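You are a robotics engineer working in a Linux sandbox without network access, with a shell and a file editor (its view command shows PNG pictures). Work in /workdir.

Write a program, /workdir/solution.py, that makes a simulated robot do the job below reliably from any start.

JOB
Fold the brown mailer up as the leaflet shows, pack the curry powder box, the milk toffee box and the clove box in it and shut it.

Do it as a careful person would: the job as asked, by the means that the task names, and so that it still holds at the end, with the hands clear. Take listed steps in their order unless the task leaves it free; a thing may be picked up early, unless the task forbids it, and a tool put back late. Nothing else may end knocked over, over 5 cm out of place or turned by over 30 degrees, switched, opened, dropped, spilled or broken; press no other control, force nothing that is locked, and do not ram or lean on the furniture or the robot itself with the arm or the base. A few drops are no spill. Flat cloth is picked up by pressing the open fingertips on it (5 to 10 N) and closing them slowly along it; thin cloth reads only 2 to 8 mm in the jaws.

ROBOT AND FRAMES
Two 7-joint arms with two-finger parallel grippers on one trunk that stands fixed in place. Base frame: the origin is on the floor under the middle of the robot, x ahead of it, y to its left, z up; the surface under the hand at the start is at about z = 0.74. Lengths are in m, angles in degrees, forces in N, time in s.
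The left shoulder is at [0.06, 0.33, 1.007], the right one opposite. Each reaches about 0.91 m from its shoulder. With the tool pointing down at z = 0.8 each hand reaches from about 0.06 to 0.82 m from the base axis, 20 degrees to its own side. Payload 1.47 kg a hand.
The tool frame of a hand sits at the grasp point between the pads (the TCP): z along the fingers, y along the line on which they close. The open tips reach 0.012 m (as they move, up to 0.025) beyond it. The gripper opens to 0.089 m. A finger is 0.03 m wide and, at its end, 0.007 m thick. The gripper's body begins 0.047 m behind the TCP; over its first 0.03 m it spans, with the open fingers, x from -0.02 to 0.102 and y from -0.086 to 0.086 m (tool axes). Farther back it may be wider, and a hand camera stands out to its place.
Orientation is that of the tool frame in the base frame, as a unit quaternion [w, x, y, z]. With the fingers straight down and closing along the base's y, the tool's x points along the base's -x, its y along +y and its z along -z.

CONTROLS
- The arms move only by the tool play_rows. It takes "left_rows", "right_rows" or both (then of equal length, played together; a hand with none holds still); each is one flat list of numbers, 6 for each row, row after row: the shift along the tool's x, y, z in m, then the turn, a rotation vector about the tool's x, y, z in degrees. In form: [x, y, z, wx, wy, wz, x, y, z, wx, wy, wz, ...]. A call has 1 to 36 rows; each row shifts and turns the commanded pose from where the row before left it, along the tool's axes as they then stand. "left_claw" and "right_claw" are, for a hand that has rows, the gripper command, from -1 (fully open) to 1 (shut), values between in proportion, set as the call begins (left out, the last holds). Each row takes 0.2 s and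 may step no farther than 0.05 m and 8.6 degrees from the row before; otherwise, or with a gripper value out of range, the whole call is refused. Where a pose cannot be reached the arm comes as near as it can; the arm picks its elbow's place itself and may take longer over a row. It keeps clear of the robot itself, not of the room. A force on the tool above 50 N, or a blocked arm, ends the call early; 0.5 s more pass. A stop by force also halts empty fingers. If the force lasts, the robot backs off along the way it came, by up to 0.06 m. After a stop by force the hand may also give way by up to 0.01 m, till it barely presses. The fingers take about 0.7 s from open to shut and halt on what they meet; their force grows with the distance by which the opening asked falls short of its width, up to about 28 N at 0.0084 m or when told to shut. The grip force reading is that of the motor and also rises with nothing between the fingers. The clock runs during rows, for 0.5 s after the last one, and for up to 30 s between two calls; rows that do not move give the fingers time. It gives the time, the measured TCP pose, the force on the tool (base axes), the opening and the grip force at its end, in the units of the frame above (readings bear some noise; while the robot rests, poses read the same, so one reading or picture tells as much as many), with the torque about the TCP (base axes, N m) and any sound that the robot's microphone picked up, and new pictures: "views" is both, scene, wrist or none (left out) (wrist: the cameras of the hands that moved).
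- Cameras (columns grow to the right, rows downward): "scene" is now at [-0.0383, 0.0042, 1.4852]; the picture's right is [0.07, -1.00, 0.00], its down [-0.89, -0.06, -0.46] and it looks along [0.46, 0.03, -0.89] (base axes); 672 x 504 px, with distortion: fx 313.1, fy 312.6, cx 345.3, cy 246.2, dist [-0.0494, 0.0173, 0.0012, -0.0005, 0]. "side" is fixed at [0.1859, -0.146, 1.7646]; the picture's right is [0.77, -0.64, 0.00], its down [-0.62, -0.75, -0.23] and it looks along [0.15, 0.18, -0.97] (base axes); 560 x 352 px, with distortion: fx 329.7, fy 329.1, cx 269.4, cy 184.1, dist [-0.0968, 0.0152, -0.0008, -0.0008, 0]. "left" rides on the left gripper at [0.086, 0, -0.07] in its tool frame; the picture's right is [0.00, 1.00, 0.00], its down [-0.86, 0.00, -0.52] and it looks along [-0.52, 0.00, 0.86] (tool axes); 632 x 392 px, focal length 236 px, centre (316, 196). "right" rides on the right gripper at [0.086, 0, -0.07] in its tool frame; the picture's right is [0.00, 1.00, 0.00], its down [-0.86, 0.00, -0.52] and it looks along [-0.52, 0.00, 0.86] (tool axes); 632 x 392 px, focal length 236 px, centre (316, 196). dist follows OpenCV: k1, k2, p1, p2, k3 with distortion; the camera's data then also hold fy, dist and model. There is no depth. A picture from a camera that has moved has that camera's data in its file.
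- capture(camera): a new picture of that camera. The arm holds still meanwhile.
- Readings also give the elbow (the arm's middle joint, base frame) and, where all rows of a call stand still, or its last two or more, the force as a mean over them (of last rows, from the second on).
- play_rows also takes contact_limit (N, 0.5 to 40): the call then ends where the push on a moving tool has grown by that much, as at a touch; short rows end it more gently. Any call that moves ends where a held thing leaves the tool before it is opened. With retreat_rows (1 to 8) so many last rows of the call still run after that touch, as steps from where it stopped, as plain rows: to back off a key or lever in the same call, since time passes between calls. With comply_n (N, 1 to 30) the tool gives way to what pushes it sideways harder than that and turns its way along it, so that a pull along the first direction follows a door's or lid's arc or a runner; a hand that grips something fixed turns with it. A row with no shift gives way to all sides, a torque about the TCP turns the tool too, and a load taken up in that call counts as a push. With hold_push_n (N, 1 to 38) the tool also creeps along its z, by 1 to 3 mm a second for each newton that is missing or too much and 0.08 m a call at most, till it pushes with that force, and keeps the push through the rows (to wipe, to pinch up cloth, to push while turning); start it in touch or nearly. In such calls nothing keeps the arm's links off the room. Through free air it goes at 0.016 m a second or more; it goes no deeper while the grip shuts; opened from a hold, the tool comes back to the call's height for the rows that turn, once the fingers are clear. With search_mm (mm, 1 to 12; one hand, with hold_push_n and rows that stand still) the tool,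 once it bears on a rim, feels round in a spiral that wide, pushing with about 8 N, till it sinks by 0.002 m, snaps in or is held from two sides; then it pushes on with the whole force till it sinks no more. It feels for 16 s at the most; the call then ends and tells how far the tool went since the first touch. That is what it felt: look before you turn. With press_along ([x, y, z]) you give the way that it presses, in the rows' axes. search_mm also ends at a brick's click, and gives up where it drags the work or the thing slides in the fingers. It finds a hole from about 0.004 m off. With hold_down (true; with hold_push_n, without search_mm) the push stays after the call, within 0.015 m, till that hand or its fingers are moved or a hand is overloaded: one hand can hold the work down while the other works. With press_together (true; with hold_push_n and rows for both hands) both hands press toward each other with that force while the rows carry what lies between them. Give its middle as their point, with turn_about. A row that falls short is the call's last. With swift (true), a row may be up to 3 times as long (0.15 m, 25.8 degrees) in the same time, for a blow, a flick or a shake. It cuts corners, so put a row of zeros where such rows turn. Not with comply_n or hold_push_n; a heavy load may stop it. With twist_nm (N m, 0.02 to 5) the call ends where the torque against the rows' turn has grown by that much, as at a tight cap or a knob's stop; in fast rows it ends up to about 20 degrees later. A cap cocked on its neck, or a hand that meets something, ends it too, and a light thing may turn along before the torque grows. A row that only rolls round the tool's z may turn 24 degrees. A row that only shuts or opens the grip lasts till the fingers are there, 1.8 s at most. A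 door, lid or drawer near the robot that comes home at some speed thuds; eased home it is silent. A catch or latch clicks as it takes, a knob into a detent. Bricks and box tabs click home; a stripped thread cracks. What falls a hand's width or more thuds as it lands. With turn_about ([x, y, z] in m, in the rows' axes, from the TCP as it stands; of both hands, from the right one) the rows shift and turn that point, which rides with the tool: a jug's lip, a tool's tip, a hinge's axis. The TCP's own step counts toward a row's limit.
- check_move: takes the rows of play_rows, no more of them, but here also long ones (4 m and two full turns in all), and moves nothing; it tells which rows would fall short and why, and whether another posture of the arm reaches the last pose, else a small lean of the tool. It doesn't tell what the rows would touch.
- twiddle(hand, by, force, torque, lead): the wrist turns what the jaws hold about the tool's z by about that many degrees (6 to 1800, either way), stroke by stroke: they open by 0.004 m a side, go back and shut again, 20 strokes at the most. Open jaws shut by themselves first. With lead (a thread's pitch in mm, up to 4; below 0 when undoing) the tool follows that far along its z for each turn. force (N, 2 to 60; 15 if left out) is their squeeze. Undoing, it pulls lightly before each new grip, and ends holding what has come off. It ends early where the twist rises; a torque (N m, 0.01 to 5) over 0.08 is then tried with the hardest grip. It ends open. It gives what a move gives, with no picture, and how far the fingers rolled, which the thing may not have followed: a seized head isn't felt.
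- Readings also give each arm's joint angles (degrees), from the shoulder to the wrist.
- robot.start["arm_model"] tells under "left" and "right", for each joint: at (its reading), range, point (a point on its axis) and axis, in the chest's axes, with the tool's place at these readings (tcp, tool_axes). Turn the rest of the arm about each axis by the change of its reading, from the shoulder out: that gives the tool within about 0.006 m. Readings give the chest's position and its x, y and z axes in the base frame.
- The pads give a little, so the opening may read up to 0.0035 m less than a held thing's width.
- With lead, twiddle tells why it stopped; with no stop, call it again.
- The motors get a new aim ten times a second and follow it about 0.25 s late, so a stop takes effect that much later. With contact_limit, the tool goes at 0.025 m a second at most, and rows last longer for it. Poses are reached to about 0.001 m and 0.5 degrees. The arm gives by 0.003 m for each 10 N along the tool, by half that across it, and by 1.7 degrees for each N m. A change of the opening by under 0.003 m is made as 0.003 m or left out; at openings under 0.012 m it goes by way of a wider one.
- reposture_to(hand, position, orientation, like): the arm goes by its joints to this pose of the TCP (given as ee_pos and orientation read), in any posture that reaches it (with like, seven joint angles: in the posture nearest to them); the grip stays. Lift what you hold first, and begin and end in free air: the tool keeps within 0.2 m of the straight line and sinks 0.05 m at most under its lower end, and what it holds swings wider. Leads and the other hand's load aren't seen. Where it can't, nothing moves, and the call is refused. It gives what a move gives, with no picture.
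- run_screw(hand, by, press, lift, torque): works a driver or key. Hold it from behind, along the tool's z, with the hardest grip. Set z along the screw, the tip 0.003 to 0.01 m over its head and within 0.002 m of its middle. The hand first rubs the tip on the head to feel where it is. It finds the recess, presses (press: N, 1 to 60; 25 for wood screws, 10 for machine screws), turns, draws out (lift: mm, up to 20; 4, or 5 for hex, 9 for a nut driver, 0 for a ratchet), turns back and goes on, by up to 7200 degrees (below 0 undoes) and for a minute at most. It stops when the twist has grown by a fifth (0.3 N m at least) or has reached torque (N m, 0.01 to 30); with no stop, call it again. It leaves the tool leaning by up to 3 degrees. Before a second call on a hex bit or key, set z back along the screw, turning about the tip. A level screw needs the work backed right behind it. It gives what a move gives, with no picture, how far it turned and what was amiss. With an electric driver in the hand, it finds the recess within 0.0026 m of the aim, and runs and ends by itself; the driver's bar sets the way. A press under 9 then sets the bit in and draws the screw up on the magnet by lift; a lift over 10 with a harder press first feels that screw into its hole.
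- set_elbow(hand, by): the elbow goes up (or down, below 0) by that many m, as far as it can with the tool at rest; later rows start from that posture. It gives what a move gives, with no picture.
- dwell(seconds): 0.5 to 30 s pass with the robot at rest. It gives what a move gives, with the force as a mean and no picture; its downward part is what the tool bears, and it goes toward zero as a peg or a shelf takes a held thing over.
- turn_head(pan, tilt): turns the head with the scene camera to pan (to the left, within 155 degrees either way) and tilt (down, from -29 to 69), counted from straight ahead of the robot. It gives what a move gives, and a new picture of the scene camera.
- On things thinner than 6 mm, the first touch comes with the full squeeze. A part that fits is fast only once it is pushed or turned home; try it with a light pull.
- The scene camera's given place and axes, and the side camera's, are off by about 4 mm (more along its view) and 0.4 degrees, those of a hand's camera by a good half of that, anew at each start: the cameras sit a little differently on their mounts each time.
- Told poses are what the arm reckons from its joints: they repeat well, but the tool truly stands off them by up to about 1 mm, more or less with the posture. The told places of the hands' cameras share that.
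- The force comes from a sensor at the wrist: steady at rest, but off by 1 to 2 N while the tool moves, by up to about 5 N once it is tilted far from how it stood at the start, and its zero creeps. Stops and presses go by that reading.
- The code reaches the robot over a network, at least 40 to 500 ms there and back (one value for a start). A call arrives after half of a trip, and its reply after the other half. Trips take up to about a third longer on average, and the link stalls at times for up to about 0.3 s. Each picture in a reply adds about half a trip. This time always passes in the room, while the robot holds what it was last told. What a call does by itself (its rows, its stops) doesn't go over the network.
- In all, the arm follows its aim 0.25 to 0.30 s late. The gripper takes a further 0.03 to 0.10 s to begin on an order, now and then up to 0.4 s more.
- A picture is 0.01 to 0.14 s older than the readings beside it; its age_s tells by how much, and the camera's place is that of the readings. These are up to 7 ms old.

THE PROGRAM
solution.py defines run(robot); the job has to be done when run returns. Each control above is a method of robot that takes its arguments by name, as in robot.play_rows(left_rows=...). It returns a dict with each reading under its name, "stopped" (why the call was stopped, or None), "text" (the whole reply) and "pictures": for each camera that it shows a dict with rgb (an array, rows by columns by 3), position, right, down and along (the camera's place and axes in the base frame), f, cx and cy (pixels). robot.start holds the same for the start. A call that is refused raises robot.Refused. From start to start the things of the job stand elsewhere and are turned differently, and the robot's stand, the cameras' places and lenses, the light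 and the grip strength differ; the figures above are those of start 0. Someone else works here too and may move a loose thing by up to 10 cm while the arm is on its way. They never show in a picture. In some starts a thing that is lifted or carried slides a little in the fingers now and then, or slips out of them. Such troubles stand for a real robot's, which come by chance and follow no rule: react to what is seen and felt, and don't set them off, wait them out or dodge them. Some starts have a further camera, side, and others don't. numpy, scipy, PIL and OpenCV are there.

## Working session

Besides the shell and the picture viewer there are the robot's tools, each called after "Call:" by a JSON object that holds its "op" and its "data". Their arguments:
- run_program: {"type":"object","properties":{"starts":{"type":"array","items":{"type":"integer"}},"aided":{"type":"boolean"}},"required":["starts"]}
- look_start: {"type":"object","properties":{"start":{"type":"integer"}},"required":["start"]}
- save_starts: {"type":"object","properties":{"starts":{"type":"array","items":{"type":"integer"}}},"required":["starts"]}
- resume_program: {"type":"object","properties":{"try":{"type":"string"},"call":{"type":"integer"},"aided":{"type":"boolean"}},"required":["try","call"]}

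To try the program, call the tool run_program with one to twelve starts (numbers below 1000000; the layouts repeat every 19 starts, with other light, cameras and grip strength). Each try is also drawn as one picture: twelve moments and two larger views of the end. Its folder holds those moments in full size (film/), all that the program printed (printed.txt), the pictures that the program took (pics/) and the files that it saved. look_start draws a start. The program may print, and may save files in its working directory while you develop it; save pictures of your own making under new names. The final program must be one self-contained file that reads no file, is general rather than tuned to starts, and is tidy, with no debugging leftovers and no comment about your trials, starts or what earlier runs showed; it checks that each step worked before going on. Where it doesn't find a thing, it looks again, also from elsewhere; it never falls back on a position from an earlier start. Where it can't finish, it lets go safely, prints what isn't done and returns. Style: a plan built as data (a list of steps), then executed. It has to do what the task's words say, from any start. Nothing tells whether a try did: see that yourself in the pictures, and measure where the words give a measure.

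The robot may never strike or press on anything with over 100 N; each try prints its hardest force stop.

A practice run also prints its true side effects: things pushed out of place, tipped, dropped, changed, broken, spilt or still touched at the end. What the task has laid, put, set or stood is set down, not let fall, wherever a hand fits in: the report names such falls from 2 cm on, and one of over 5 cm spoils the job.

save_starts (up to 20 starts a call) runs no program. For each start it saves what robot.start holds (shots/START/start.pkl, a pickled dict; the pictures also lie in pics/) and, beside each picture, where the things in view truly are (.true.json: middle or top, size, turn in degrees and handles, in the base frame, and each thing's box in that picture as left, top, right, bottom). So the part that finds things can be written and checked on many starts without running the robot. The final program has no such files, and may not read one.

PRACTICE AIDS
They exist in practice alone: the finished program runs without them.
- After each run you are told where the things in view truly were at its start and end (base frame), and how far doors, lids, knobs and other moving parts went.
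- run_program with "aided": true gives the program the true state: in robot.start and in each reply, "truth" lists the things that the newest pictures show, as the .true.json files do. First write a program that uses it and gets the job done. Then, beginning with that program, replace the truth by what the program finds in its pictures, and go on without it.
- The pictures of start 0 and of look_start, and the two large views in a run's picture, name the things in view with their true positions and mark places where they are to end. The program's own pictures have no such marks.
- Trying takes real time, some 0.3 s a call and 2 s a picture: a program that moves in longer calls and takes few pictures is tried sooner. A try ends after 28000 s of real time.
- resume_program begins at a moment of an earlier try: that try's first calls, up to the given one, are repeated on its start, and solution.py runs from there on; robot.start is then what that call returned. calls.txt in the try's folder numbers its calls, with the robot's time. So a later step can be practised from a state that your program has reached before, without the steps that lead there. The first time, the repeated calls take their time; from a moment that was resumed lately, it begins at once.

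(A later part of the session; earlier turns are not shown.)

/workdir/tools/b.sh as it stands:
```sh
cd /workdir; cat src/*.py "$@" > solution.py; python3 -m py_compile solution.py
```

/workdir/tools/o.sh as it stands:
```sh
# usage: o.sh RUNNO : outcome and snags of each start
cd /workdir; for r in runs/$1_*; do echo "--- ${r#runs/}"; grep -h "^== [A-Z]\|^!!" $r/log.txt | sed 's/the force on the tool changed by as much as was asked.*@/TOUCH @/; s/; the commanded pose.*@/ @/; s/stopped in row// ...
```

```bash
cd /workdir && cat src/f_fold.py
```

```text
# ---------------------------------------------------------------- folding the tray

NEAR_EDGE = (-15, 0, 0)
CAMERA_EDGE = (15, 0, 0)
EAR_IN = 55
FINGER = np.array([(x, y * half, z) for x in (-15, 15) for y in (-1, 1) for half, z in ((6.5, 0), (12, -10))])


class Lever:
    """A hand at work on one wall: x points out from the floor's middle and y along the crease."""

    def __init__(self, hand, frame, heading, turn, gap):
        self.hand, self.frame, self.turn, self.gap = hand, frame.turned(heading), turn, gap
        self.flip = np.array([cos(turn), cos(turn), 1])
        self.inward = -self.frame.axes[:, 0]

    def __call__(self, x, y, z, lean=(0, 0), spin=0, at=NEAR_EDGE):
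        return Stance(self.hand, self.frame, self.turn + spin, lean, self.flip * at, self.gap)(x, y, z)

    def tip(self, at=NEAR_EDGE):
        return self.hand.tip(self.frame, self.flip * at)

    def force(self):
        return self.hand.force(self.frame)


def outer_face(hinge, along, angle):
    """The point (x, z) on the outside of a wall that stands at this angle."""
    return np.array([hinge + along * cos(angle) + 1.5 * sin(angle), 1.5 + along * sin(angle) - 1.5 * cos(angle)])


def pin(hand, stance, u, v, force, z=0):
    """Set the fingertips on card that lies at this height, ease into the push and leave them pressing."""
    hand.go(stance(u, v, z + 40), step=25)
    hand.go(stance(u, v, z + 13), step=10)
    if not hand.go(stance(u, v, z - 4), step=3, touch=3):
        raise Snag("there is no card under the holding hand")
    hand.go(hand.aim - [0, 0, 0.35 * force, 0, 0, 0], step=2, rest=2, exact=False)
    hand.bear_down(force, rest=6)


def pry(lever, edge, y, force, lift, strides):
    """Walk two fingers in turn up the cut edge of flat card, pressing on it, until both are under it."""
    hand, half = lever.hand, lever.gap / 2 + 3.5

    def corner(finger):
        return -15, finger * half, 0

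    def on(finger, x, z, roll, spin):
        return lever(x, y - finger * half, z, (0, roll * finger), -spin * finger, corner(finger))

    hand.go(on(1, edge + 8, 32, 0, 4), gap=lever.gap, rest=1, step=25)
    hand.go(on(1, edge + 8, 6, 0, 4), step=5, guard=4)
    on_table = hand.go(on(1, edge + 8, -2.5, 0, 4), step=3, touch=2, exact=False)
    low = lever.tip(corner(1))[2] + 0.6 if on_table else 0.8
    hand.go(on(1, edge + 7, low, 0, 4))
    if not hand.go(on(1, edge - 8, low, 0, 4), step=2, touch=2):
        raise Snag("the card's edge was not felt")
    hand.push(force, lever.inward, rest=4)
    roll, finger = np.degrees(np.arcsin(lift / (lever.gap + 10))), 1
    for _ in range(strides):
        x = lever.tip(corner(finger))[0]
        hand.push(force, lever.inward, on(finger, x, low + lift, roll, 4), on(finger, x, low + lift, roll, 0),
                  on(-finger, x, low + 0.3, -roll, 4), step=1, turn=1.5)
        finger = -finger
    x = lever.tip(corner(finger))[0]
    hand.push(force, lever.inward, on(finger, x, low + 1, 0, 4), on(finger, x, low + 1, 0, 0), step=1.5, turn=2)


def lift_edge(lever, y, length, angles, forces):
    """Raise the edge that leans on the fingers through these angles about its crease, keeping a light push on it."""
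    for before, angle, force in zip(angles, angles[1:], forces):
        x, z = lever.tip()[::2] + outer_face(0, length, angle) - outer_face(0, length, before)
        lever.hand.push(force, lever.inward, lever(x, y, z), step=1 + length / 120)


def raise_front_wall(job):
    holder, hand, y = job.left, job.right, 42
    job.look(hand)
    stance = Stance(holder, Frame(*job.frame.to_base([28, 20, 0]), min(job.frame.yaw, 0)), 0, (8, 35))
    job.perch(holder)
    holder.go(stance(4, 100, 200, lean=(0, 0)), stance(4, 0, 100))
    holder.keep_elbow(lowest=0.27)
    pin(holder, stance, 0, 0, 26)
    job.confirm(hand)
    lever = Lever(hand, job.frame, 180, 0, 40)
    hand.go(lever(125, 130, 130), lever(125, y, 60), gap=lever.gap)
    pry(lever, 117, y, 6, lift=6, strides=3)
    lift_edge(lever, y, 60.5, (15, 30, 45, 58), (5, 5, 5))

    def against(angle):
        x, z = outer_face(52, 52, angle)
        return lever(x, y, z)

    hand.go(lever(outer_face(52, 60.5, 70)[0], y, 46), *map(against, range(90, 151, 10)), step=5, rest=2)
    job.arms.dwell(6)
    hand.go(*map(against, range(140, 89, -10)), lever(85, y, 50), lever(90, y, 75), step=8)
    job.perch(hand, lever(90, 140, 100))
    holder.rise(100)
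    job.perch(holder)


def footprint(job):
    """The zones that the mailer itself takes up on the table."""
    zones = []
    for corners in job.mailer.corners().values():
        low, high = job.frame.from_base(corners).min(0), job.frame.from_base(corners).max(0)
        if low[2] < 20 and min(high[:2] - low[:2]) > 20:
            zones.append(Zone((low[0], high[0]), (low[1], high[1]), Table.HEIGHTS[0]))
    return zones


def make_room(job, needs, shunned):
    """Draw the mailer along by one of its walls if a piece of work needs it elsewhere."""
    for _ in range(3):
        job.update_boxes(job.look(job.right))
        goal = job.table.best_place(job.mailer.place, needs, footprint(job), job.boxes.values(), shunned)
        if goal is None:
            return
        hand, other = (job.left, job.right) if job.mailer.state["left wall"] > 85 else (job.right, job.left)
        job.stand_aside(other, beyond=max(other.side * (goal - job.mailer.place)[1], 0))
        if hand is job.left:
            job.look(hand)
            u, lean = (-30, -14) if job.mailer.state["left wing"] else (-10, -10)
            grip = grip_side_wall(job, LEFT, u, 30, lean)
        else:
            grip = grip_front_wall(job)
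        places = np.linspace(job.mailer.place, goal, 6)[1:]
        hand.go(*(grip(job.mailer.moved(place).frame) for place in places), step=10, turn=3, rest=2)
        job.mailer = job.mailer.moved(goal)
        hand.release(32)
        hand.rise(110)
        job.look(hand)
        if np.linalg.norm((job.mailer.place - goal) * [1, 1, 2]) < 15:
            return


def grip_front_wall(job):
    """The right hand takes hold of the front wall. Gives the grip's pose for any frame."""
    hand = job.right

    def grip(frame, z=28):
        return Stance(hand, frame, 90, (0, -10))(-59, -40, z)

    hand.go(grip(job.frame, 160), grip(job.frame, 80), gap=34)
    hand.go(grip(job.frame), step=5, guard=4)
    grasp(hand, 1, 6)
    return grip


def grasp(hand, least, most, *poses):
    hand.go(*poses, gap=0, rest=5)
    if not least - 1 < hand.opening() < most:
        raise Snag(f"the {hand.name} fingers shut to {hand.opening():.0f} mm, not on what they should")


def raise_back_wall(job):
    """Lift the back wall by the far end of the lid, then crease it from behind."""
    holder, hand, y, hinge, length = job.right, job.left, -35, 55, 224.3
    job.look(holder)
    stance = Stance(holder, job.frame, -90, (0, -24), CAMERA_EDGE, gap=60)
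    holder.swing_round(stance(-10, -176, 200, lean=(0, 0)))
    holder.go(stance(-10, -176, 130), gap=60)
    pin(holder, stance, -10, -176, 30)
    job.perch(hand)
    job.confirm(hand)
    lever, angle = Lever(hand, job.frame, 0, -180, 40), job.mailer.state["back wall"]

    def under_edge(angle, below, away=0):
        return lever(hinge + length * cos(angle) + away, y, length * sin(angle) - below)

    def behind(angle, along, spin=180):
        x, z = outer_face(hinge, along, angle)
        return lever(x + 15, y, z, spin=spin, at=(0, 0, 0))

    above = max(200, length * sin(angle) + 45)
    hand.go(lever(-20, 165, above), lever(hinge + length * cos(angle) + 20, y, above), gap=lever.gap)
    if angle < 10:
        pry(lever, 281, y, 3, lift=11, strides=3)
    else:
        hand.go(under_edge(angle, 22, 20), step=10)
    below = 14
    if angle < 45:
        angles = np.linspace(max(angle, 7), 45, 6)
        lift_edge(lever, y, length, [angles[0] - 0.5, *angles], np.interp(angles, [14, 30], [3, 4.5]))
        angle = np.degrees(np.arccos(np.clip((lever.tip()[0] - hinge) / length, 0, 1)))
        below = length * sin(angle) - lever.tip()[2]
    angles = np.linspace(angle + 5, 85, 7)
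    hand.go(*map(under_edge, angles, np.interp(angles, [65, 85], [below, 14])), step=6, rest=3)
    hand.go(*(behind(angle, 205, 0) for angle in (95, 105, 115)), step=12)
    hand.go(behind(120, 205), gap=0)
    hand.go(behind(122, 150), behind(120, 100), behind(80, 85), behind(75, 52), step=10)
    hand.go(*(behind(angle, 52) for angle in (95, 110, 120, 130, 138)), step=4, rest=2)
    hand.push(11, lever.frame.axes @ [-sin(140), 0, cos(140)], rest=36)
    clear = Stance(hand, job.frame, 0)
    hand.go(*(behind(angle, 52) for angle in (140, 125, 115)), clear(75, y, 50, lean=(5, 0)),
            clear(130, y, 55, lean=(5, 0)), step=10)
    job.perch(hand, clear(130, y, 265))
    holder.rise(130)
    job.perch(holder)


def fold_ear(job, side, end):
    """Push an ear of the back wall (end 1) or the front wall (end -1) well past square, so that it stays in."""
    hand, angles = job.hands[side], [-12, 0, 30, 40, 60, 90, 110, 130]

    def against(angle, away=0):
        if end < 0:
            azimuth, lean = (-135, (0, 8)) if side == LEFT else (-45, (-10, -10))
        else:
            azimuth = side * np.interp(angle, angles, [-15, 5, 5, 15, 20, 30, 30, 30])
            lean = (np.interp(angle, angles, [-32, -26, -26, -24, -22, -20, -22, -16]),
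                    side * np.interp(angle, angles, [36, 38, 38, 35, 35, 35, 38, 42]))
        corners = FINGER @ attitude(azimuth, *lean).T
        along = np.array([-end * sin(angle), side * cos(angle), 0])
        normal = np.array([end * cos(angle), side * sin(angle), 0])
        corner = corners[np.argmin(corners @ normal)]
        out = np.interp(angle, [60, 80], [45, 41]) if end > 0 else 39
        place = ([end * 57.5, side * 92.4, 7 - corners[:, 2].min()]
                 + along * (out - 0.7 * corner @ along) + normal * (1.5 + away - corner @ normal))
        return Stance(hand, job.frame, azimuth, lean)(*place)

    ready = against(-12, 6)
    outside = [ready + [*(job.frame.axes @ [0, side * out, up]), 0, 0, 0] for out, up in ((70, 130), (30, 25))]
    hand.go(np.array([*job.perch_pose(hand)[:3], ready[3], 0, 0]), outside[0], gap=0)
    hand.go(outside[1], step=25)
    hand.go(ready, step=8)
    hand.go(*map(against, (0, 15, 30, 45, 60, 75, 90, 105, 120, 130, 138)), step=6, rest=2)
    job.arms.dwell(5)
    hand.go(*map(against, (125, 110, 95, 80)), against(68, 4), step=8)
    hand.go(hand.shifted(job.frame, -25 * (end > 0), 60 * side, 80), step=20)
    job.perch(hand)


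def fold_ears(job, side):
    holder, hand = job.hands[-side], job.hands[side]
    job.look(holder)
    azimuth, lean, u, v = (-180, (-5, 4), -30, 40) if holder.side == LEFT else (-90, (-5, -12), -4, -55)
    stance = Stance(holder, job.frame, azimuth, lean, CAMERA_EDGE)
    job.perch(hand)
    holder.swing_round(stance(-40, 130 * holder.side, 200))
    holder.go(stance(u, v, 90))
    pin(holder, stance, u, v, 25)
    job.confirm(hand)
    for end, name in ((1, "back"), (-1, "front")):
        if job.mailer.state[f"{hand.name} {name} ear"] < EAR_IN:
            fold_ear(job, side, end)
    holder.rise(80)
    job.perch(holder)


def hold_front_wall(job):
    """The right hand holds the front wall upright and the floor down."""
    hand = job.right
    stance = Stance(hand, job.frame, -90, (0, -6), CAMERA_EDGE)
    hand.brace()
    hand.go(stance(-60, -55, max(hand.tip(job.frame)[2], 100)), stance(-60, -55, 80), gap=34)
    hand.go(stance(-60, -55, 40), stance(-56.5, -55, 8), step=10)
    grasp(hand, 1, 6, stance(-56.5, -55, 6))
    hand.bear_down(22, rest=12)


def grip_side_wall(job, side, u, z, lean):
    """The hand of this side takes hold of its finished wall. Gives the grip's pose for any frame."""
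    hand = job.hands[side]

    def grip(frame, height=z):
        return Stance(hand, frame, -180 * side, (lean, 0))(u, side * 92.3, height)

    hand.go(grip(job.frame, 130) + [*job.frame.axes @ [-20, 0, 0], 0, 0, 0], grip(job.frame, 80), gap=30)
    hand.go(grip(job.frame), step=10, guard=8)
    grasp(hand, 7, 13)
    return grip


def let_go_of_wall(hand):
    hand.release(30)
    hand.rise(100)


def lining_face(angle, along, wall):
    """The point (v, z) on the outside of the lining, when it has turned this far down from upright."""
    return np.array([95.8 - 7 * sin(wall) - along * sin(angle) + 1.5 * cos(angle),
                     62.4 + 7 * cos(wall) + along * cos(angle) + 1.5 * sin(angle)])


def astride(job, side):
    """Makes poses of a hand over its side wall, from the place (v, z) of its inner finger and the opening."""
    stance = Stance(job.hands[side], job.frame, -180 * side, (-8, 0))
    return lambda v, z, gap=0: stance(-2, side * (v + gap / 2), z, gap=gap)


def lift_side_wall(job, side):
    """Raise a side wall and turn its lining over the ears until it lies level."""
    hand, over = job.hands[side], astride(job, side)
    lever, hinge = Lever(hand, job.frame, 90 * side, -180 * side, 52), 97
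    raised = job.mailer.state[f"{hand.name} wall"]
    if job.mailer.state[f"{hand.name} ridge"]:
        raise Snag("the wall has sprung back with its lining turned over")

    def under_edge(angle, away=0):
        angle = max(angle, raised - 10)
        return lever(hinge + 126 * cos(angle) + away, 0, 127 * sin(angle), at=(-15, 0, -21),
                     lean=(np.interp(angle, [10, 18, 40, 68], [0, 35, 35, 0]), 0))

    hand.go(lever(170, 0, 200), lever(232, 0, 130), gap=lever.gap)
    if raised < 10:
        pry(lever, 224.5, 0, 3.5, lift=9, strides=3)
        hinge = lever.tip()[0] - 124.5
    else:
        hand.go(under_edge(12, 20), step=10)
    for angles in ((12, 14, 16, 18), (24, 30), (40, 50, 60, 68)):
        hand.go(*map(under_edge, angles), step=6, turn=5, rest=2)
    x, _, z = lever.tip()
    hand.go(*(Stance(hand, job.frame, -side * (90 + spin), (-8 * spin / 90, 0))(
        -2, side * (x + 15 * cos(spin) + 12 * sin(spin)), z) for spin in range(0, 91, 15)), gap=0, step=8)
    hand.go(over(135, 95), over(116, 92), step=6)
    hand.go(*(over(*lining_face(angle, 21, max(angle - 12, angle / 2)) + [6.5, 1]) for angle in (15, 35, 55, 75, 90)),
            step=4, rest=2)


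def lock_side_wall(job, side):
    """Straddle the wall, bring its lining down inside, squeeze it in and press its tabs into the floor."""
    hand, over, clicks = job.hands[side], astride(job, side), job.arms.clicks
    hand.go(over(70, 72), over(60, 76), step=4, rest=2)
    for gap in (14, 25, 36, 47, 56):
        hand.go(over(60 - 0.08 * gap, 76, gap), gap=gap, step=8)
    idle, out = hand.force(job.frame), 0

    def leaning():
        """How much farther out the wall stands, by its push on the outer finger."""
        return np.clip(0.4 * (side * (hand.force(job.frame) - idle)[1] - 1), 0, 3)

    hand.go(over(53, 66, 56), over(50, 57, 56), step=4, rest=2)
    for angle, along in ((115, 43), (130, 45), (143, 49), (153, 52), (160, 52)):
        v, z = lining_face(angle, along, 88) + [0, 1]
        hand.go(over(v + out, z, 99.5 - v), gap=99.5 - v, step=4, rest=2)
        out += leaning()
    for gap in (23, 17, 11, 0, 0, 0, 0):
        z += np.clip(0.4 * (hand.force(job.frame)[2] + 1), 0, 3)
        hand.go(over(98 + out - max(gap, 10), z, max(gap, 10)), gap=gap, step=2, rest=3)
        out += leaning()
        if hand.opening() < 10.2:
            break
    hand.release(24)
    hand.go(over(80.3 + out, 85, 24), step=10, exact=False)
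    hand.go(over(91.5 + out, 80), gap=0, rest=3)
    hand.go(over(91.5 + out, 58), step=3, touch=3)
    hand.push(24 if job.arms.clicks < clicks + 2 else 12, [0, 0, -1], rest=12)
    hand.rise(70)


def fold_left_wall(job):
    """The first side wall closes only while the front wall and the back wall are held upright."""
    holder, hand = job.right, job.left
    job.look(holder)
    job.perch(hand)
    holder.swing_round(Stance(holder, job.frame, -90)(-40, -130, 200))
    hold_front_wall(job)
    job.confirm(hand)
    lift_side_wall(job, LEFT)
    let_go_of_wall(holder)
    behind = Stance(holder, job.frame, -90, (0, -22))
    round_lid = [behind(-60, -70, 130), behind(-30, -160, 200), behind(165, -160, 200), behind(165, -55, 200)]
    holder.go(*round_lid, gap=0)
    holder.go(behind(47, -55, 200), step=10, rest=2)
    hand.go(astride(job, LEFT)(74, 64), step=2, rest=2)
    holder.go(behind(110, -55, 200), step=15)
    holder.go(*reversed(round_lid))
    hold_front_wall(job)
    lock_side_wall(job, LEFT)
    job.perch(hand)
    let_go_of_wall(holder)
    job.perch(holder)


def fold_right_wall(job):
    holder, hand = job.left, job.right
    job.look(holder)
    holder.brace()
    grip_side_wall(job, LEFT, -4, 11, -10)
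    holder.bear_down(20, rest=12)
    job.perch(hand)
    job.confirm(hand)
    lift_side_wall(job, RIGHT)
    hand.go(astride(job, RIGHT)(74, 64), step=2, rest=2)
    lock_side_wall(job, RIGHT)
    job.perch(hand)
    let_go_of_wall(holder)
    job.perch(holder)
```

```bash
cd /workdir && cat dev/hook.py && sh tools/b.sh dev/hook.py dev/drive.py; ls runs/080_start209/pics | tr '\n' ' '; echo; awk '$1>=325 && $1<=400 {printf "%s:%s:%s ", $1,$2,substr($4,1,4)}' runs/080_start209/calls.txt
```

```text
# ---- dev hook
import pickle, sys, time
np.set_printoptions(suppress=True,linewidth=200,precision=1)
LOG=open('log.txt','w')
def log(*a): LOG.write(' '.join(map(str,a))+'\n'); LOG.flush()
SHORT={'back wall':'B','front wall':'F','lid':'Lid','tuck flap':'T'}
def short(n):
    n=n.replace('brown mailer ','')
    if n in SHORT: return SHORT[n]
    w=n.split(); return w[0][0]+{'back ear':'BE','front ear':'FE','outer wall':'O','inner wall':'I','wall top':'Top','lid wing':'W'}[' '.join(w[1:])]
def true_pose(T):
    m=T['brown mailer']; O=np.array(m['centre'][:2])*1000; yaw=m['yaw']+90
    K={'left outer wall':(0,95.8),'right outer wall':(0,-95.8),'back wall':(56.5,0),'front wall':(-56.5,0)}
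    a=[(0,0)]; q=[O]
    for k,v in K.items():
        if 'brown mailer '+k in T: a.append(v); q.append(np.array(T['brown mailer '+k]['pivot'][:2])*1000)
    a=np.array(a)@[1,1j]; q=np.array(q)@[1,1j]
    if len(a)>2:
        w=np.degrees(np.angle(np.sum((q-q.mean())*np.conj(a-a.mean())))); yaw=(yaw+w)/2
        o=np.mean(q-a*np.exp(1j*np.radians(yaw))); O=o.real,o.imag
    return np.array([*O,yaw])
xyz=lambda b:np.array([b.state[k] for k in('x','y','yaw')])
class Spy:
    def __init__(s,r,n=0): s.r=r; s.start=r.start; s.Refused=r.Refused; s.n=n; s.truth={t['name']:t for t in r.start.get('truth',[])}; s.job=None; s.track=[]
    def __getattr__(s,name):
        def call(**k):
            rep=getattr(s.r,name)(**k); s.n+=1
            if rep.get('truth'): s.truth={t['name']:t for t in rep['truth']}
            f=sys._getframe(1); who=[]
            while f and len(who)<2:
                if f.f_code.co_name not in('play','go','push','call','bear_down','rise','dwell','spied','release'): who.append(f'{f.f_code.co_name}')
                f=f.f_back
            if name in('play_rows','dwell') and s.job and k.get('seconds',1):
                A=s.job.arms; old=A.reply; A.reply=rep; fr=s.job.mailer.frame; txt=''
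                for h in A.hands.values():
                    if h.name+'_rows' in k or name=='dwell' and np.linalg.norm(h.force(fr))<15 and h.tip(fr)[2]<190:
                        e=h.measured()-h.aim; txt+=f" {h.name[0]}{h.tip(fr)} F{h.force(fr)}"
                        if h.name+'_claw' in k: txt+=f' g{h.opening():.1f}'
                        J=np.array(rep[h.name+'_joint angles'])
                        if not rep['stopped'] and 'hold_push_n' not in k and (np.linalg.norm(e[:3])>7 or np.linalg.norm(e[3:])>2.5) and name!='dwell' and sys._getframe(4).f_code.co_name not in('rise','release'): txt+=f" ERR{np.round(e).astype(int)} J{np.round(J).astype(int)}"
                        s.track.append((s.n,who[0],h.name,h.measured(),h.opening(),J,np.array(rep[h.name+'_elbow']),xyz(s.job.mailer)))
                    elif np.linalg.norm(h.force(fr))>6: txt+=f" ({h.force(fr)[2]:.0f})"
                A.reply=old; st=rep['stopped']
                log(s.n,who[0],' '.join(txt.replace('[ ','[').split()).replace('[ ','['),('TOUCH' if 'as much as' in st else 'HELD' if 'held thing' in st else 'STOP '+st[:90]) if st else '',rep.get('heard') or '')
            if name=='set_elbow': log('   ELBOW',s.n,k['hand'],'%.2f'%k['by'],np.round(1000*np.array(s.job.arms.reply[k['hand']+'_elbow'])),np.round(1000*np.array(rep[k['hand']+'_elbow'])),np.round(rep[k['hand']+'_joint angles']))
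            for c,p in (rep.get('pictures') or {}).items():
                pickle.dump(dict(p={k:v for k,v in p.items() if k!='rgb'},truth=s.truth,who=who,state=s.job.mailer.state if s.job else None),open(f'cap_{s.n:03d}_{c}.pkl','wb'))
            return rep
        return call
    def angles(s): return ' '.join(f"{short(n)}={t['now']+0:.0f}" for n,t in sorted(s.truth.items()) if 'now' in t and 'mailer' in n and abs(t['now'])>1)
    def error(s,b): return xyz(b)-true_pose(s.truth) if 'brown mailer' in s.truth else None
000_left.json 000_left.png 000_right.json 000_right.png 000_scene.json 000_scene.png 000_side.json 000_side.png 001_scene.json 001_scene.png 006_left.json 006_left.png 012_left.json 012_left.png 015_left.json 015_left.png 018_left.json 018_left.png 022_right.json 022_right.png 025_right.json 025_right.png 027_right.json 027_right.png 035_right.json 035_right.png 049_right.json 049_right.png 091_right.json 091_right.png 096_right.json 096_right.png 109_right.json 109_right.png 110_right.json 110_right.png 125_left.json 125_left.png 169_right.json 169_right.png 170_right.json 170_right.png 184_right.json 184_right.png 187_left.json 187_left.png 199_right.json 199_right.png 228_right.json 228_right.png 230_right.json 230_right.png 233_right.json 233_right.png 244_right.json 244_right.png 245_right.json 245_right.png 261_left.json 261_left.png 288_left.json 288_left.png 290_left.json 290_left.png 299_right.json 299_right.png 310_right.json 310_right.png 311_right.json 311_right.png 325_left.json 325_left.png 377_left.json 377_left.png 380_left.json 380_left.png 385_right.json 385_right.png 387_right.json 387_right.png 390_left.json 390_left.png 403_left.json 403_left.png 406_left.json 406_left.png 415_right.json 415_right.png 418_right.json 418_right.png 420_right.json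 420_right.png 422_right.json 422_right.png 426_left.json 426_left.png 436_left.json 436_left.png 439_left.json 439_left.png 447_right.json 447_right.png 450_right.json 450_right.png 452_right.json 452_right.png 455_right.json 455_right.png 457_right.json 457_right.png 461_left.json 461_left.png 463_left.json 463_left.png 474_left.json 474_left.png 477_left.json 477_left.png 485_right.json 485_right.png 488_right.json 488_right.png 490_right.json 490_right.png 493_right.json 493_right.png 495_right.json 495_right.png 499_left.json 499_left.png 501_left.json 501_left.png 512_left.json 512_left.png 515_left.json 515_left.png 523_right.json 523_right.png 526_right.json 526_right.png 528_right.json 528_right.png 530_right.json 530_right.png 534_left.json 534_left.png 536_left.json 536_left.png 546_left.json 546_left.png 549_left.json 549_left.png 558_right.json 558_right.png 561_right.json 561_right.png 563_right.json 563_right.png 
325:813.0:play 326:813.4:capt 327:815.5:play 328:816.8:play 329:817.1:capt 330:818.5:play 331:820.4:play 332:822.1:repo 333:824.0:play 334:824.2:capt 335:825.6:play 336:825.9:capt 337:828.6:play 338:829.7:play 339:830.0:capt 340:832.1:play 341:834.1:play 342:835.6:play 343:836.9:play 344:838.3:play 345:840.6:play 346:843.1:play 347:844.3:play 348:846.0:play 349:847.2:repo 350:849.0:play 351:849.3:capt 352:850.7:play 353:852.0:play 354:852.3:capt 355:854.0:set_ 356:855.9:play 357:857.8:play 358:858.8:play 359:860.3:play 360:862.6:play 361:865.0:play 362:866.5:play 363:866.8:capt 364:868.2:play 365:869.5:play 366:869.8:capt 367:871.3:play 368:871.6:capt 369:873.2:play 370:873.5:capt 371:876.0:play 372:877.0:play 373:878.3:play 374:878.6:capt 375:880.9:play 376:882.8:play 377:884.2:play 378:885.5:play 379:887.0:play 380:889.2:play 381:891.7:play 382:893.0:play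 383:893.3:capt 384:894.6:play 385:895.9:play 386:896.2:capt 387:898.4:play 388:900.2:play 389:901.3:play 390:902.8:play 391:905.0:play 392:907.5:play 393:908.8:play 394:909.1:capt 395:910.5:play 396:911.7:play 397:912.1:capt 398:913.7:play 399:914.0:capt 400:915.5:play 
```

Call:
{"op": "run_program", "data": {"starts": [205,207,209,210], "aided": true}}

```text
start 205: the program ran to its end; ended at 1607 s after 770 calls; force stops 3, the hardest at 51 N; side effects: none; picture: runs/081_start205/film.png
truly, at the start (base frame, m): brown mailer middle [0.377, 0.09, 0.741], turned -70.0 degrees; curry powder box middle [0.277, -0.199, 0.75], turned -104.0 degrees; brown mailer inside top [0.381, 0.092, 0.743], turned -70.0 degrees; milk toffee box middle [0.361, -0.233, 0.749], turned -93.0 degrees; clove box middle [0.497, -0.236, 0.749], turned 50.0 degrees; cup lid middle [0.485, -0.422, 0.746], turned 90.0 degrees; brown mailer right inner wall middle [0.442, -0.092, 0.741], turned to 0.0 degrees (shut 90.0, open 0.0); cup lid middle [0.567, -0.4, 0.746], turned 90.0 degrees; brown mailer right wall top middle [0.431, -0.061, 0.741], turned to 0.0 degrees (shut 90.0, open 0.0); brown mailer right outer wall middle [0.419, -0.029, 0.741], turned to -0.0 degrees (shut 90.0, open 0.0); brown mailer back wall middle [0.459, 0.12, 0.741], turned to -0.0 degrees (shut 90.0, open 0.0); brown mailer front wall middle [0.295, 0.061, 0.741], turned to 0.0 degrees (shut 90.0, open 0.0); cup lid middle [0.481, -0.504, 0.746], turned 90.0 degrees; brown mailer right front ear middle [0.336, -0.049, 0.741], turned to -0.0 degrees (shut 90.0, open 0.0); brown mailer left outer wall middle [0.335, 0.21, 0.741], turned to -0.0 degrees (shut 90.0, open 0.0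); brown mailer left back ear middle [0.419, 0.23, 0.741], turned to 0.0 degrees (shut 90.0, open 0.0)
truly, at the end (base frame, m): brown mailer middle [0.369, 0.083, 0.741], turned -81.0 degrees; curry powder box middle [0.364, 0.139, 0.753], turned 8.0 degrees; brown mailer inside top [0.373, 0.083, 0.743], turned -81.0 degrees; milk toffee box middle [0.378, 0.027, 0.752], turned 10.0 degrees; clove box middle [0.371, 0.083, 0.752], turned -170.0 degrees; brown mailer left wall top middle [0.354, 0.174, 0.803], turned to 87.7 degrees (shut 90.0, open 0.0); brown mailer right wall top middle [0.384, -0.009, 0.803], turned to 84.4 degrees (shut 90.0, open 0.0); brown mailer left lid wing middle [0.356, 0.166, 0.778], turned to 90.6 degrees (shut 90.0, open 0.0); brown mailer right lid wing middle [0.383, -0.001, 0.778], turned to 89.6 degrees (shut 90.0, open 0.0); brown mailer left outer wall middle [0.353, 0.178, 0.772], turned to 89.5 degrees (shut 90.0, open 0.0); brown mailer right outer wall middle [0.384, -0.012, 0.772], turned to 89.6 degrees (shut 90.0, open 0.0); brown mailer left inner wall middle [0.355, 0.171, 0.773], turned to 91.6 degrees (shut 90.0, open 0.0); brown mailer left front ear middle [0.323, 0.169, 0.771], turned to 89.5 degrees (shut 90.0, open 0.0); brown mailer right inner wall middle [0.383, -0.005, 0.773], turned to 94.9 degrees (shut 90.0, open 0.0); brown mailer right front ear middle [0.352, -0.014, 0.771], turned to 89.5 degrees (shut 90.0, open 0.0); brown mailer left back ear middle [0.385, 0.179, 0.77], turned to 89.5 degrees (shut 90.0, open 0.0)
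truly, parts that move: brown mailer right inner wall turns from 90 (shut) to 0 (open) degrees: 0 at the start, 0 to 109.8 on the way, 94.9 at the end; brown mailer right wall top turns from 90 (shut) to 0 (open) degrees: 0 at the start, -1.2 to 98.6 on the way, 84.4 at the end; brown mailer right outer wall turns from 90 (shut) to 0 (open) degrees: -0 at the start, -1.5 to 90.4 on the way, 89.6 at the end; brown mailer back wall turns from 90 (shut) to 0 (open) degrees: -0 at the start, -0.1 to 146.1 on the way, 91.2 at the end; brown mailer front wall turns from 90 (shut) to 0 (open) degrees: 0 at the start, 0 to 144.5 on the way, 89.2 at the end; brown mailer right front ear turns from 90 (shut) to 0 (open) degrees: -0 at the start, -22.6 to 136.1 on the way, 89.5 at the end; brown mailer left outer wall turns from 90 (shut) to 0 (open) degrees: -0 at the start, -0 to 90.4 on the way, 89.5 at the end; brown mailer left back ear turns from 90 (shut) to 0 (open) degrees: 0 at the start, -22.1 to 134.8 on the way, 89.5 at the end

start 207: the program ran to its end; ended at 1461 s after 685 calls; force stops 0; side effects: none; picture: runs/081_start207/film.png
truly, at the start (base frame, m): brown mailer middle [0.432, 0.142, 0.741], turned -71.0 degrees; curry powder box middle [0.397, -0.117, 0.75], turned -73.0 degrees; brown mailer inside top [0.436, 0.143, 0.743], turned -71.0 degrees; milk toffee box middle [0.516, -0.129, 0.749], turned -123.0 degrees; clove box middle [0.647, -0.103, 0.749], turned 175.0 degrees; brown mailer left back ear middle [0.475, 0.281, 0.741], turned to 0.0 degrees (shut 90.0, open 0.0); brown mailer back wall middle [0.515, 0.17, 0.741], turned to -0.0 degrees (shut 90.0, open 0.0); brown mailer left outer wall middle [0.391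, 0.261, 0.741], turned to -0.0 degrees (shut 90.0, open 0.0); brown mailer left wall top middle [0.38, 0.293, 0.741], turned to 0.0 degrees (shut 90.0, open 0.0); brown mailer left lid wing middle [0.561, 0.3, 0.741], turned to 0.0 degrees (shut 90.0, open 0.0); brown mailer lid middle [0.595, 0.198, 0.741], turned to -0.0 degrees (shut 90.0, open 0.0); brown mailer left inner wall middle [0.369, 0.325, 0.741], turned to 0.0 degrees (shut 90.0, open 0.0); brown mailer left front ear middle [0.313, 0.225, 0.741], turned to -0.0 degrees (shut 90.0, open 0.0); brown mailer front wall middle [0.35, 0.113, 0.741], turned to 0.0 degrees (shut 90.0, open 0.0); brown mailer right back ear middle [0.552, 0.059, 0.741], turned to 0.0 degrees (shut 90.0, open 0.0); brown mailer tuck flap middle [0.673, 0.225, 0.741], turned to -0.0 degrees (shut 90.0, open 0.0)
truly, at the end (base frame, m): brown mailer middle [0.4, 0.17, 0.741], turned -91.0 degrees; curry powder box middle [0.401, 0.225, 0.753], turned -2.0 degrees; brown mailer inside top [0.404, 0.17, 0.743], turned -91.0 degrees; milk toffee box middle [0.397, 0.117, 0.752], turned 1.0 degrees; clove box middle [0.398, 0.171, 0.752], turned 179.0 degrees; brown mailer left wall top middle [0.402, 0.262, 0.803], turned to 89.3 degrees (shut 90.0, open 0.0); brown mailer right wall top middle [0.397, 0.077, 0.803], turned to 84.9 degrees (shut 90.0, open 0.0); brown mailer left lid wing middle [0.403, 0.255, 0.778], turned to 89.0 degrees (shut 90.0, open 0.0); brown mailer left outer wall middle [0.402, 0.266, 0.772], turned to 89.5 degrees (shut 90.0, open 0.0); brown mailer right lid wing middle [0.398, 0.086, 0.778], turned to 91.1 degrees (shut 90.0, open 0.0); brown mailer left inner wall middle [0.402, 0.259, 0.773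], turned to 90.0 degrees (shut 90.0, open 0.0); brown mailer left front ear middle [0.37, 0.263, 0.771], turned to 89.5 degrees (shut 90.0, open 0.0); brown mailer right outer wall middle [0.397, 0.074, 0.772], turned to 89.6 degrees (shut 90.0, open 0.0); brown mailer right inner wall middle [0.398, 0.081, 0.773], turned to 94.4 degrees (shut 90.0, open 0.0); brown mailer right front ear middle [0.366, 0.078, 0.771], turned to 89.5 degrees (shut 90.0, open 0.0); brown mailer left back ear middle [0.433, 0.262, 0.77], turned to 89.5 degrees (shut 90.0, open 0.0)
truly, parts that move: brown mailer left back ear turns from 90 (shut) to 0 (open) degrees: 0 at the start, -24.5 to 132.5 on the way, 89.5 at the end; brown mailer back wall turns from 90 (shut) to 0 (open) degrees: -0 at the start, -0.1 to 147 on the way, 91.2 at the end; brown mailer left outer wall turns from 90 (shut) to 0 (open) degrees: -0 at the start, -0.2 to 90.4 on the way, 89.5 at the end; brown mailer left wall top turns from 90 (shut) to 0 (open) degrees: 0 at the start, 0 to 99.3 on the way, 89.3 at the end; brown mailer left lid wing turns from 90 (shut) to 0 (open) degrees: 0 at the start, 0 to 150.5 on the way, 89 at the end; brown mailer lid turns from 90 (shut) to 0 (open) degrees: -0 at the start, -1.5 to 91.2 on the way, 91.1 at the end; brown mailer left inner wall turns from 90 (shut) to 0 (open) degrees: 0 at the start, 0 to 109.8 on the way, 90 at the end; brown mailer left front ear turns from 90 (shut) to 0 (open) degrees: -0 at the start, -20.1 to 139 on the way, 89.5 at the end

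start 209: the program ran to its end; ended at 1462 s after 659 calls; force stops 0; side effects: none; picture: runs/081_start209/film.png
truly, at the start (base frame, m): brown mailer middle [0.329, 0.158, 0.741], turned -57.0 degrees; curry powder box middle [0.385, -0.202, 0.75], turned 142.0 degrees; brown mailer inside top [0.332, 0.16, 0.743], turned -57.0 degrees; milk toffee box middle [0.482, -0.196, 0.749], turned 102.0 degrees; clove box middle [0.242, -0.149, 0.749], turned -91.0 degrees; cup lid middle [0.567, -0.35, 0.746], turned 90.0 degrees; brown mailer back wall middle [0.402, 0.205, 0.741], turned to -0.0 degrees (shut 90.0, open 0.0); cup lid middle [0.485, -0.372, 0.746], turned 90.0 degrees; brown mailer right back ear middle [0.465, 0.106, 0.741], turned to 0.0 degrees (shut 90.0, open 0.0); brown mailer lid middle [0.473, 0.252, 0.741], turned to -0.0 degrees (shut 90.0, open 0.0); brown mailer right lid wing middle [0.532, 0.162, 0.741], turned to 0.0 degrees (shut 90.0, open 0.0); cup lid middle [0.481, -0.454, 0.746], turned 90.0 degrees; brown mailer right outer wall middle [0.398, 0.052, 0.741], turned to -0.0 degrees (shut 90.0, open 0.0); brown mailer left back ear middle [0.337, 0.303, 0.741], turned to 0.0 degrees (shut 90.0, open 0.0); brown mailer right wall top middle [0.416, 0.023, 0.741], turned to 0.0 degrees (shut 90.0, open 0.0); brown mailer left lid wing middle [0.416, 0.342, 0.741], turned to 0.0 degrees (shut 90.0, open 0.0)
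truly, at the end (base frame, m): brown mailer middle [0.381, 0.111, 0.741], turned -78.0 degrees; curry powder box middle [0.376, 0.166, 0.753], turned -171.0 degrees; brown mailer inside top [0.385, 0.112, 0.743], turned -78.0 degrees; milk toffee box middle [0.393, 0.057, 0.752], turned -164.0 degrees; clove box middle [0.383, 0.111, 0.752], turned 12.0 degrees; brown mailer left wall top middle [0.363, 0.202, 0.803], turned to 86.1 degrees (shut 90.0, open 0.0); brown mailer right wall top middle [0.4, 0.02, 0.803], turned to 85.8 degrees (shut 90.0, open 0.0); brown mailer left lid wing middle [0.365, 0.194, 0.778], turned to 90.5 degrees (shut 90.0, open 0.0); brown mailer right lid wing middle [0.399, 0.028, 0.778], turned to 89.1 degrees (shut 90.0, open 0.0); brown mailer left outer wall middle [0.362, 0.205, 0.772], turned to 89.6 degrees (shut 90.0, open 0.0); brown mailer right outer wall middle [0.401, 0.017, 0.772], turned to 89.6 degrees (shut 90.0, open 0.0); brown mailer left inner wall middle [0.363, 0.198, 0.773], turned to 93.2 degrees (shut 90.0, open 0.0); brown mailer right inner wall middle [0.399, 0.024, 0.773], turned to 93.5 degrees (shut 90.0, open 0.0); brown mailer left front ear middle [0.331, 0.195, 0.771], turned to 89.5 degrees (shut 90.0, open 0.0); brown mailer right front ear middle [0.369, 0.014, 0.771], turned to 89.5 degrees (shut 90.0, open 0.0); brown mailer left back ear middle [0.393, 0.208, 0.77], turned to 89.5 degrees (shut 90.0, open 0.0)
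truly, parts that move: brown mailer back wall turns from 90 (shut) to 0 (open) degrees: -0 at the start, -0.1 to 146.9 on the way, 91.2 at the end; brown mailer right back ear turns from 90 (shut) to 0 (open) degrees: 0 at the start, -24 to 132.6 on the way, 89.5 at the end; brown mailer lid turns from 90 (shut) to 0 (open) degrees: -0 at the start, -0.8 to 91.2 on the way, 91.1 at the end; brown mailer right lid wing turns from 90 (shut) to 0 (open) degrees: 0 at the start, 0 to 151.8 on the way, 89.1 at the end; brown mailer right outer wall turns from 90 (shut) to 0 (open) degrees: -0 at the start, -2.4 to 90.4 on the way, 89.6 at the end; brown mailer left back ear turns from 90 (shut) to 0 (open) degrees: 0 at the start, -24 to 133.2 on the way, 89.5 at the end; brown mailer right wall top turns from 90 (shut) to 0 (open) degrees: 0 at the start, -1.1 to 99.3 on the way, 85.8 at the end; brown mailer left lid wing turns from 90 (shut) to 0 (open) degrees: 0 at the start, 0 to 154.3 on the way, 90.5 at the end

start 210: the program ran to its end; ended at 1644 s after 704 calls; force stops 0; side effects: none; picture: runs/081_start210/film.png
truly, at the start (base frame, m): brown mailer middle [0.395, 0.163, 0.741], turned -125.0 degrees; curry powder box middle [0.577, -0.196, 0.75], turned -175.0 degrees; brown mailer inside top [0.398, 0.161, 0.743], turned -125.0 degrees; milk toffee box middle [0.464, -0.135, 0.749], turned 69.0 degrees; clove box middle [0.366, -0.2, 0.749], turned 35.0 degrees; brown mailer back wall middle [0.467, 0.113, 0.741], turned to -0.0 degrees (shut 90.0, open 0.0); brown mailer left back ear middle [0.532, 0.211, 0.741], turned to 0.0 degrees (shut 90.0, open 0.0); brown mailer lid middle [0.537, 0.065, 0.741], turned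 to -0.0 degrees (shut 90.0, open 0.0); brown mailer right back ear middle [0.399, 0.018, 0.741], turned to 0.0 degrees (shut 90.0, open 0.0); brown mailer left outer wall middle [0.467, 0.267, 0.741], turned to -0.0 degrees (shut 90.0, open 0.0); brown mailer front wall middle [0.324, 0.212, 0.741], turned to 0.0 degrees (shut 90.0, open 0.0); brown mailer right outer wall middle [0.323, 0.059, 0.741], turned to -0.0 degrees (shut 90.0, open 0.0); brown mailer left lid wing middle [0.598, 0.153, 0.741], turned to 0.0 degrees (shut 90.0, open 0.0); brown mailer left wall top middle [0.486, 0.295, 0.741], turned to 0.0 degrees (shut 90.0, open 0.0); brown mailer right lid wing middle [0.477, -0.023, 0.741], turned to 0.0 degrees (shut 90.0, open 0.0); brown mailer right wall top middle [0.304, 0.031, 0.741], turned to 0.0 degrees (shut 90.0, open 0.0)
truly, at the end (base frame, m): brown mailer middle [0.397, 0.138, 0.741], turned -90.0 degrees; brown mailer inside top [0.401, 0.138, 0.743], turned -90.0 degrees; milk toffee box middle [0.4, 0.082, 0.752], turned -177.0 degrees; clove box middle [0.4, 0.139, 0.752], turned -180.0 degrees; brown mailer left wall top middle [0.397, 0.231, 0.803], turned to 88.3 degrees (shut 90.0, open 0.0); brown mailer right wall top middle [0.397, 0.045, 0.803], turned to 85.1 degrees (shut 90.0, open 0.0); brown mailer left lid wing middle [0.397, 0.223, 0.778], turned to 89.8 degrees (shut 90.0, open 0.0); brown mailer right lid wing middle [0.398, 0.053, 0.778], turned to 89.2 degrees (shut 90.0, open 0.0); brown mailer left outer wall middle [0.397, 0.234, 0.772], turned to 89.5 degrees (shut 90.0, open 0.0); brown mailer right outer wall middle [0.397, 0.042, 0.772], turned to 89.6 degrees (shut 90.0, open 0.0); brown mailer left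 inner wall middle [0.397, 0.227, 0.773], turned to 91.1 degrees (shut 90.0, open 0.0); brown mailer right inner wall middle [0.397, 0.049, 0.773], turned to 94.2 degrees (shut 90.0, open 0.0); brown mailer left front ear middle [0.365, 0.23, 0.771], turned to 89.5 degrees (shut 90.0, open 0.0); brown mailer right front ear middle [0.365, 0.045, 0.771], turned to 89.5 degrees (shut 90.0, open 0.0); brown mailer left back ear middle [0.428, 0.231, 0.77], turned to 89.5 degrees (shut 90.0, open 0.0); brown mailer right back ear middle [0.428, 0.045, 0.77], turned to 89.5 degrees (shut 90.0, open 0.0)
truly, parts that move: brown mailer back wall turns from 90 (shut) to 0 (open) degrees: -0 at the start, -0 to 146.8 on the way, 91.1 at the end; brown mailer left back ear turns from 90 (shut) to 0 (open) degrees: 0 at the start, -23.9 to 133.4 on the way, 89.5 at the end; brown mailer lid turns from 90 (shut) to 0 (open) degrees: -0 at the start, -0.8 to 91.3 on the way, 91.2 at the end; brown mailer right back ear turns from 90 (shut) to 0 (open) degrees: 0 at the start, -23.9 to 134.8 on the way, 89.5 at the end; brown mailer left outer wall turns from 90 (shut) to 0 (open) degrees: -0 at the start, -0 to 90.4 on the way, 89.5 at the end; brown mailer front wall turns from 90 (shut) to 0 (open) degrees: 0 at the start, 0 to 142.1 on the way, 89.2 at the end; brown mailer right outer wall turns from 90 (shut) to 0 (open) degrees: -0 at the start, -2.4 to 90.4 on the way, 89.6 at the end; brown mailer left lid wing turns from 90 (shut) to 0 (open) degrees: 0 at the start, 0 to 152.9 on the way, 89.8 at the end
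```

```bash
cd /workdir && sh tools/o.sh 081; echo; grep -n -B4 "STOP" runs/081_start205/log.txt | cut -c1-130 | head -24; echo; for n in 209; do awk '/^== 5/,/^== 6/' runs/081_start$n/log.txt | grep -v "perch\|swing" | sed -n '9,48p' | cut -c1-120; done;  awk '$1>=262 && $1<=326 {printf "%s:%.0f%s ", $1,$2,($4=="play_rows"?"":substr($4,1,3))}' runs/080_start209/calls.txt
```

```text
--- 081_start205
!! raise the back wall:  8 (right hand): the force on the tool passed its limit at 51 N (the readings are from after the stop) @ 94 raise_ba
!! raise the back wall:  7 (right hand): the force on the tool passed its limit at 51 N (the readings are from after the stop) @ 122 raise_b
!! raise the back wall:  8 (right hand): the force on the tool passed its limit at 51 N (the readings are from after the stop) @ 158 raise_b
== END lW=91 rW=90
--- 081_start207
== END lW=89 rW=91
--- 081_start209
== END lW=90 rW=89
--- 081_start210
!! raise the front wall: the right hand did not get where it was sent @ 37 raise_front_wall:1011 go:468 play:613
!! pack the clove box:  4 (right hand): the held thing left the tool @ 501 pack:1427 go:468 play:606
== END lW=90 rW=89

82-90 raise_back_wall r[-8.9 -161.7 137.1] F[-0.2 0.5 -0.3] g60.0  
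83-91 pin r[-9.3 -161.2 46.4] F[0.2 0.6 0. ]  
84-92 pin r[-8.6 -162. 19.4] F[0.4 0.6 -0.1]  
85-93 pin r[-9. -161.8 9.1] F[-0.4 -0.4 3.7] TOUCH 
86:94 pin r[-10.2 -161.2 8.6] F[-4.2 -9.1 47.8] STOP stopped in row 8 (right hand): the force on the tool passed its limit at 51 N
--
112-118 raise_back_wall r[-9.6 -162.1 136.5] F[0.2 0.7 0. ] g60.5  
113-119 pin r[-10.1 -160.8 46.5] F[0.1 0.6 0. ]  
114-120 pin r[-9.9 -161.4 19.4] F[-0.1 0.5 -0.5]  
115-121 pin r[-9.7 -161.5 9.3] F[-0.3 -0.6 4.6] TOUCH 
116:122 pin r[-10.6 -161. 8.4] F[-0. -1.4 5.2] STOP stopped in row 7 (right hand): the force on the tool passed its limit at 51 N 
--
150-154 raise_back_wall r[-10. -162.6 136. ] F[-0.4 0.3 0.4] g60.0  
151-155 pin r[-10.7 -162.7 45.8] F[-0. 0.5 0.1]  
152-156 pin r[-10. -162.8 18.8] F[-0.1 0.4 0.3]  
153-157 pin r[-9.6 -163.1 9.3] F[-0.1 0.1 1.5] TOUCH 
154:158 pin r[-9.9 -162.6 9. ] F[-5.4 -10.4 47.4] STOP stopped in row 8 (right hand): the force on the tool passed its limit at 51

257 make_room r[-58.5 -39.4 27.4] F[0.5 -0.6 -0.2] g31.9  
258 make_room r[-58.1 -39.2 137.4] F[0.4 -0.8 -0.1]  
   >> 261 r [374.7 111.9   0.3] err [-1.7  2.2  0.1] sup 0.97 [0.2 0.3 0.1] B=78 F=85 rBE=77 rFE=82 T=1
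   >> 262 r [374.7 111.9   0.3] err [-1.8  2.2  0.1] sup 1.00 [0.2 0.3 0.1] B=78 F=85 rBE=77 rFE=82 T=1
   ELBOW 266 right 0.05 [ -61. -158. 1218.] [ -35. -212. 1263.] [-32. -33.  68. 126.  32.  71.   3.]
   ELBOW 268 right 0.04 [ -60. -169. 1227.] [ -38. -212. 1262.] [-32. -34.  68. 126.  33.  71.  57.]
   ELBOW 270 right 0.04 [ -64. -167. 1223.] [ -35. -221. 1267.] [-29. -31.  68. 126.  31.  70. 114.]
271 hold_front_wall r[-60.7 -40.5 80.9] F[0.4 -0.5 0.1] g34.0  
272 hold_front_wall r[-57.5 -40.2 8.6] F[0.6 -0.6 0. ]  
273 grasp r[-57.6 -40. 7.7] F[0.2 -0.7 2.7] g2.7  
274 hold_front_wall r[-56.4 -39.4 7.7] F[-4.9 -4.8 21. ]  
   >> 275 l [375.5 111.   -0.5] err [-0.1  1.1 -0.3] sup 0.72 [0.4 0.4 0.2] B=77 F=90 lBE=78 lFE=80 rBE=77 rFE=82
276 lift_side_wall l[0.1 248.6 129.8] F[-0.5 0.4 -0.1] g52.1 (22)  
277 pry l[1. 251.1 31.5] F[-0.4 -0. 0.1] g52.1 (22)  
278 pry l[1.1 251.2 6.2] F[-0.5 0.4 -0.1] (19)  
279 pry l[1.2 251.3 0.1] F[-0.4 0.3 0. ] (23) TOUCH 
280 pry l[1.5 248.5 0.4] F[-0.6 0.4 0.1] (22)  
281 pry l[1.4 242.4 0.3] F[-0.3 1. -0.1] (24) TOUCH 
282 pry l[1.3 242.1 0.6] F[-0. 2.6 -0.1] (22)  
283 pry l[-1. 241.3 5. ] F[1. 5.3 0. ] (21)  
284 pry l[0.9 240.3 4.8] F[-0.5 4.1 0.3] (24)  
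285 pry l[-0.7 239.3 5.1] F[1. 5.2 0.8] (23)  
286 pry l[-1.4 237.5 1.4] F[-1.2 1.9 0.2] (23)  
287 lift_side_wall l[0.8 218.2 13.3] F[-0.7 0.8 -0.6] (21)  
288 lift_side_wall l[0.4 207.6 38.1] F[0.2 1.3 -0.4] (21)  
289 lift_side_wall l[0.6 159.6 97.5] F[-0.7 1.1 0.2] (22)  
290 lift_side_wall l[-1.5 155.8 98.3] F[-0.3 1. 0. ] g0.0 (21)  
291 lift_side_wall l[-1.2 115.9 92.8] F[-0.9 1.1 0. ] (22)  
292 lift_side_wall l[-0.4 73.2 69.6] F[-2.5 1.7 4.9] (21)  
293 let_go_of_wall r[-55. -38. 6.] F[2.4 0.3 7.8]  
294 let_go_of_wall r[-55.2 -38.1 5.8] F[0.7 -0.3 0.1] g30.0  
295 let_go_of_wall r[-57.5 -39.1 101.3] F[0.5 -0.5 0.3]  
296 fold_left_wall r[165.7 -55.1 198.8] F[1.1 -0.9 -0.7] g0.0  
297 fold_left_wall r[48. -54.6 199.7] F[1. -0.4 0. ]  
298 fold_left_wall l[-1.3 73.4 64.8] F[0.1 -0.4 3.7]  
299 fold_left_wall r[110.8 -54. 200.2] F[0.5 -0.6 -0.1]  
300 fold_left_wall r[-59.5 -70.5 130. ] F[0.7 -0.6 0.1]  
301 hold_front_wall r[-58.6 -39.3 81.2] F[0.6 -0.9 -0.5] g34.0  
302 hold_front_wall r[-56.2 -39.3 9.2] F[0.5 -0.5 -0.1]  
303 grasp r[-55.9 -39. 8.6] F[0.5 -1.2 2.1] g2.7  
262:662 263:662cap 264:663cap 265:665 266:666 267:671 268:672set 269:675 270:676set 271:678 272:680set 273:682 274:684 275:687 276:690 277:690cap 278:694 279:696 280:698 281:700 282:701 283:703 284:705 285:708 286:712 287:717 288:719 289:722 290:724 291:729 292:732 293:735 294:739 295:740 296:743 297:745 298:749 299:753 300:754 301:756 302:760 303:762 304:765 305:767 306:770 307:772 308:774 309:776 310:778 311:779 312:780 313:782 314:785 315:786 316:788 317:790 318:793 319:795 320:802 321:803 322:806 323:808 324:811 325:813 326:813cap 
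```

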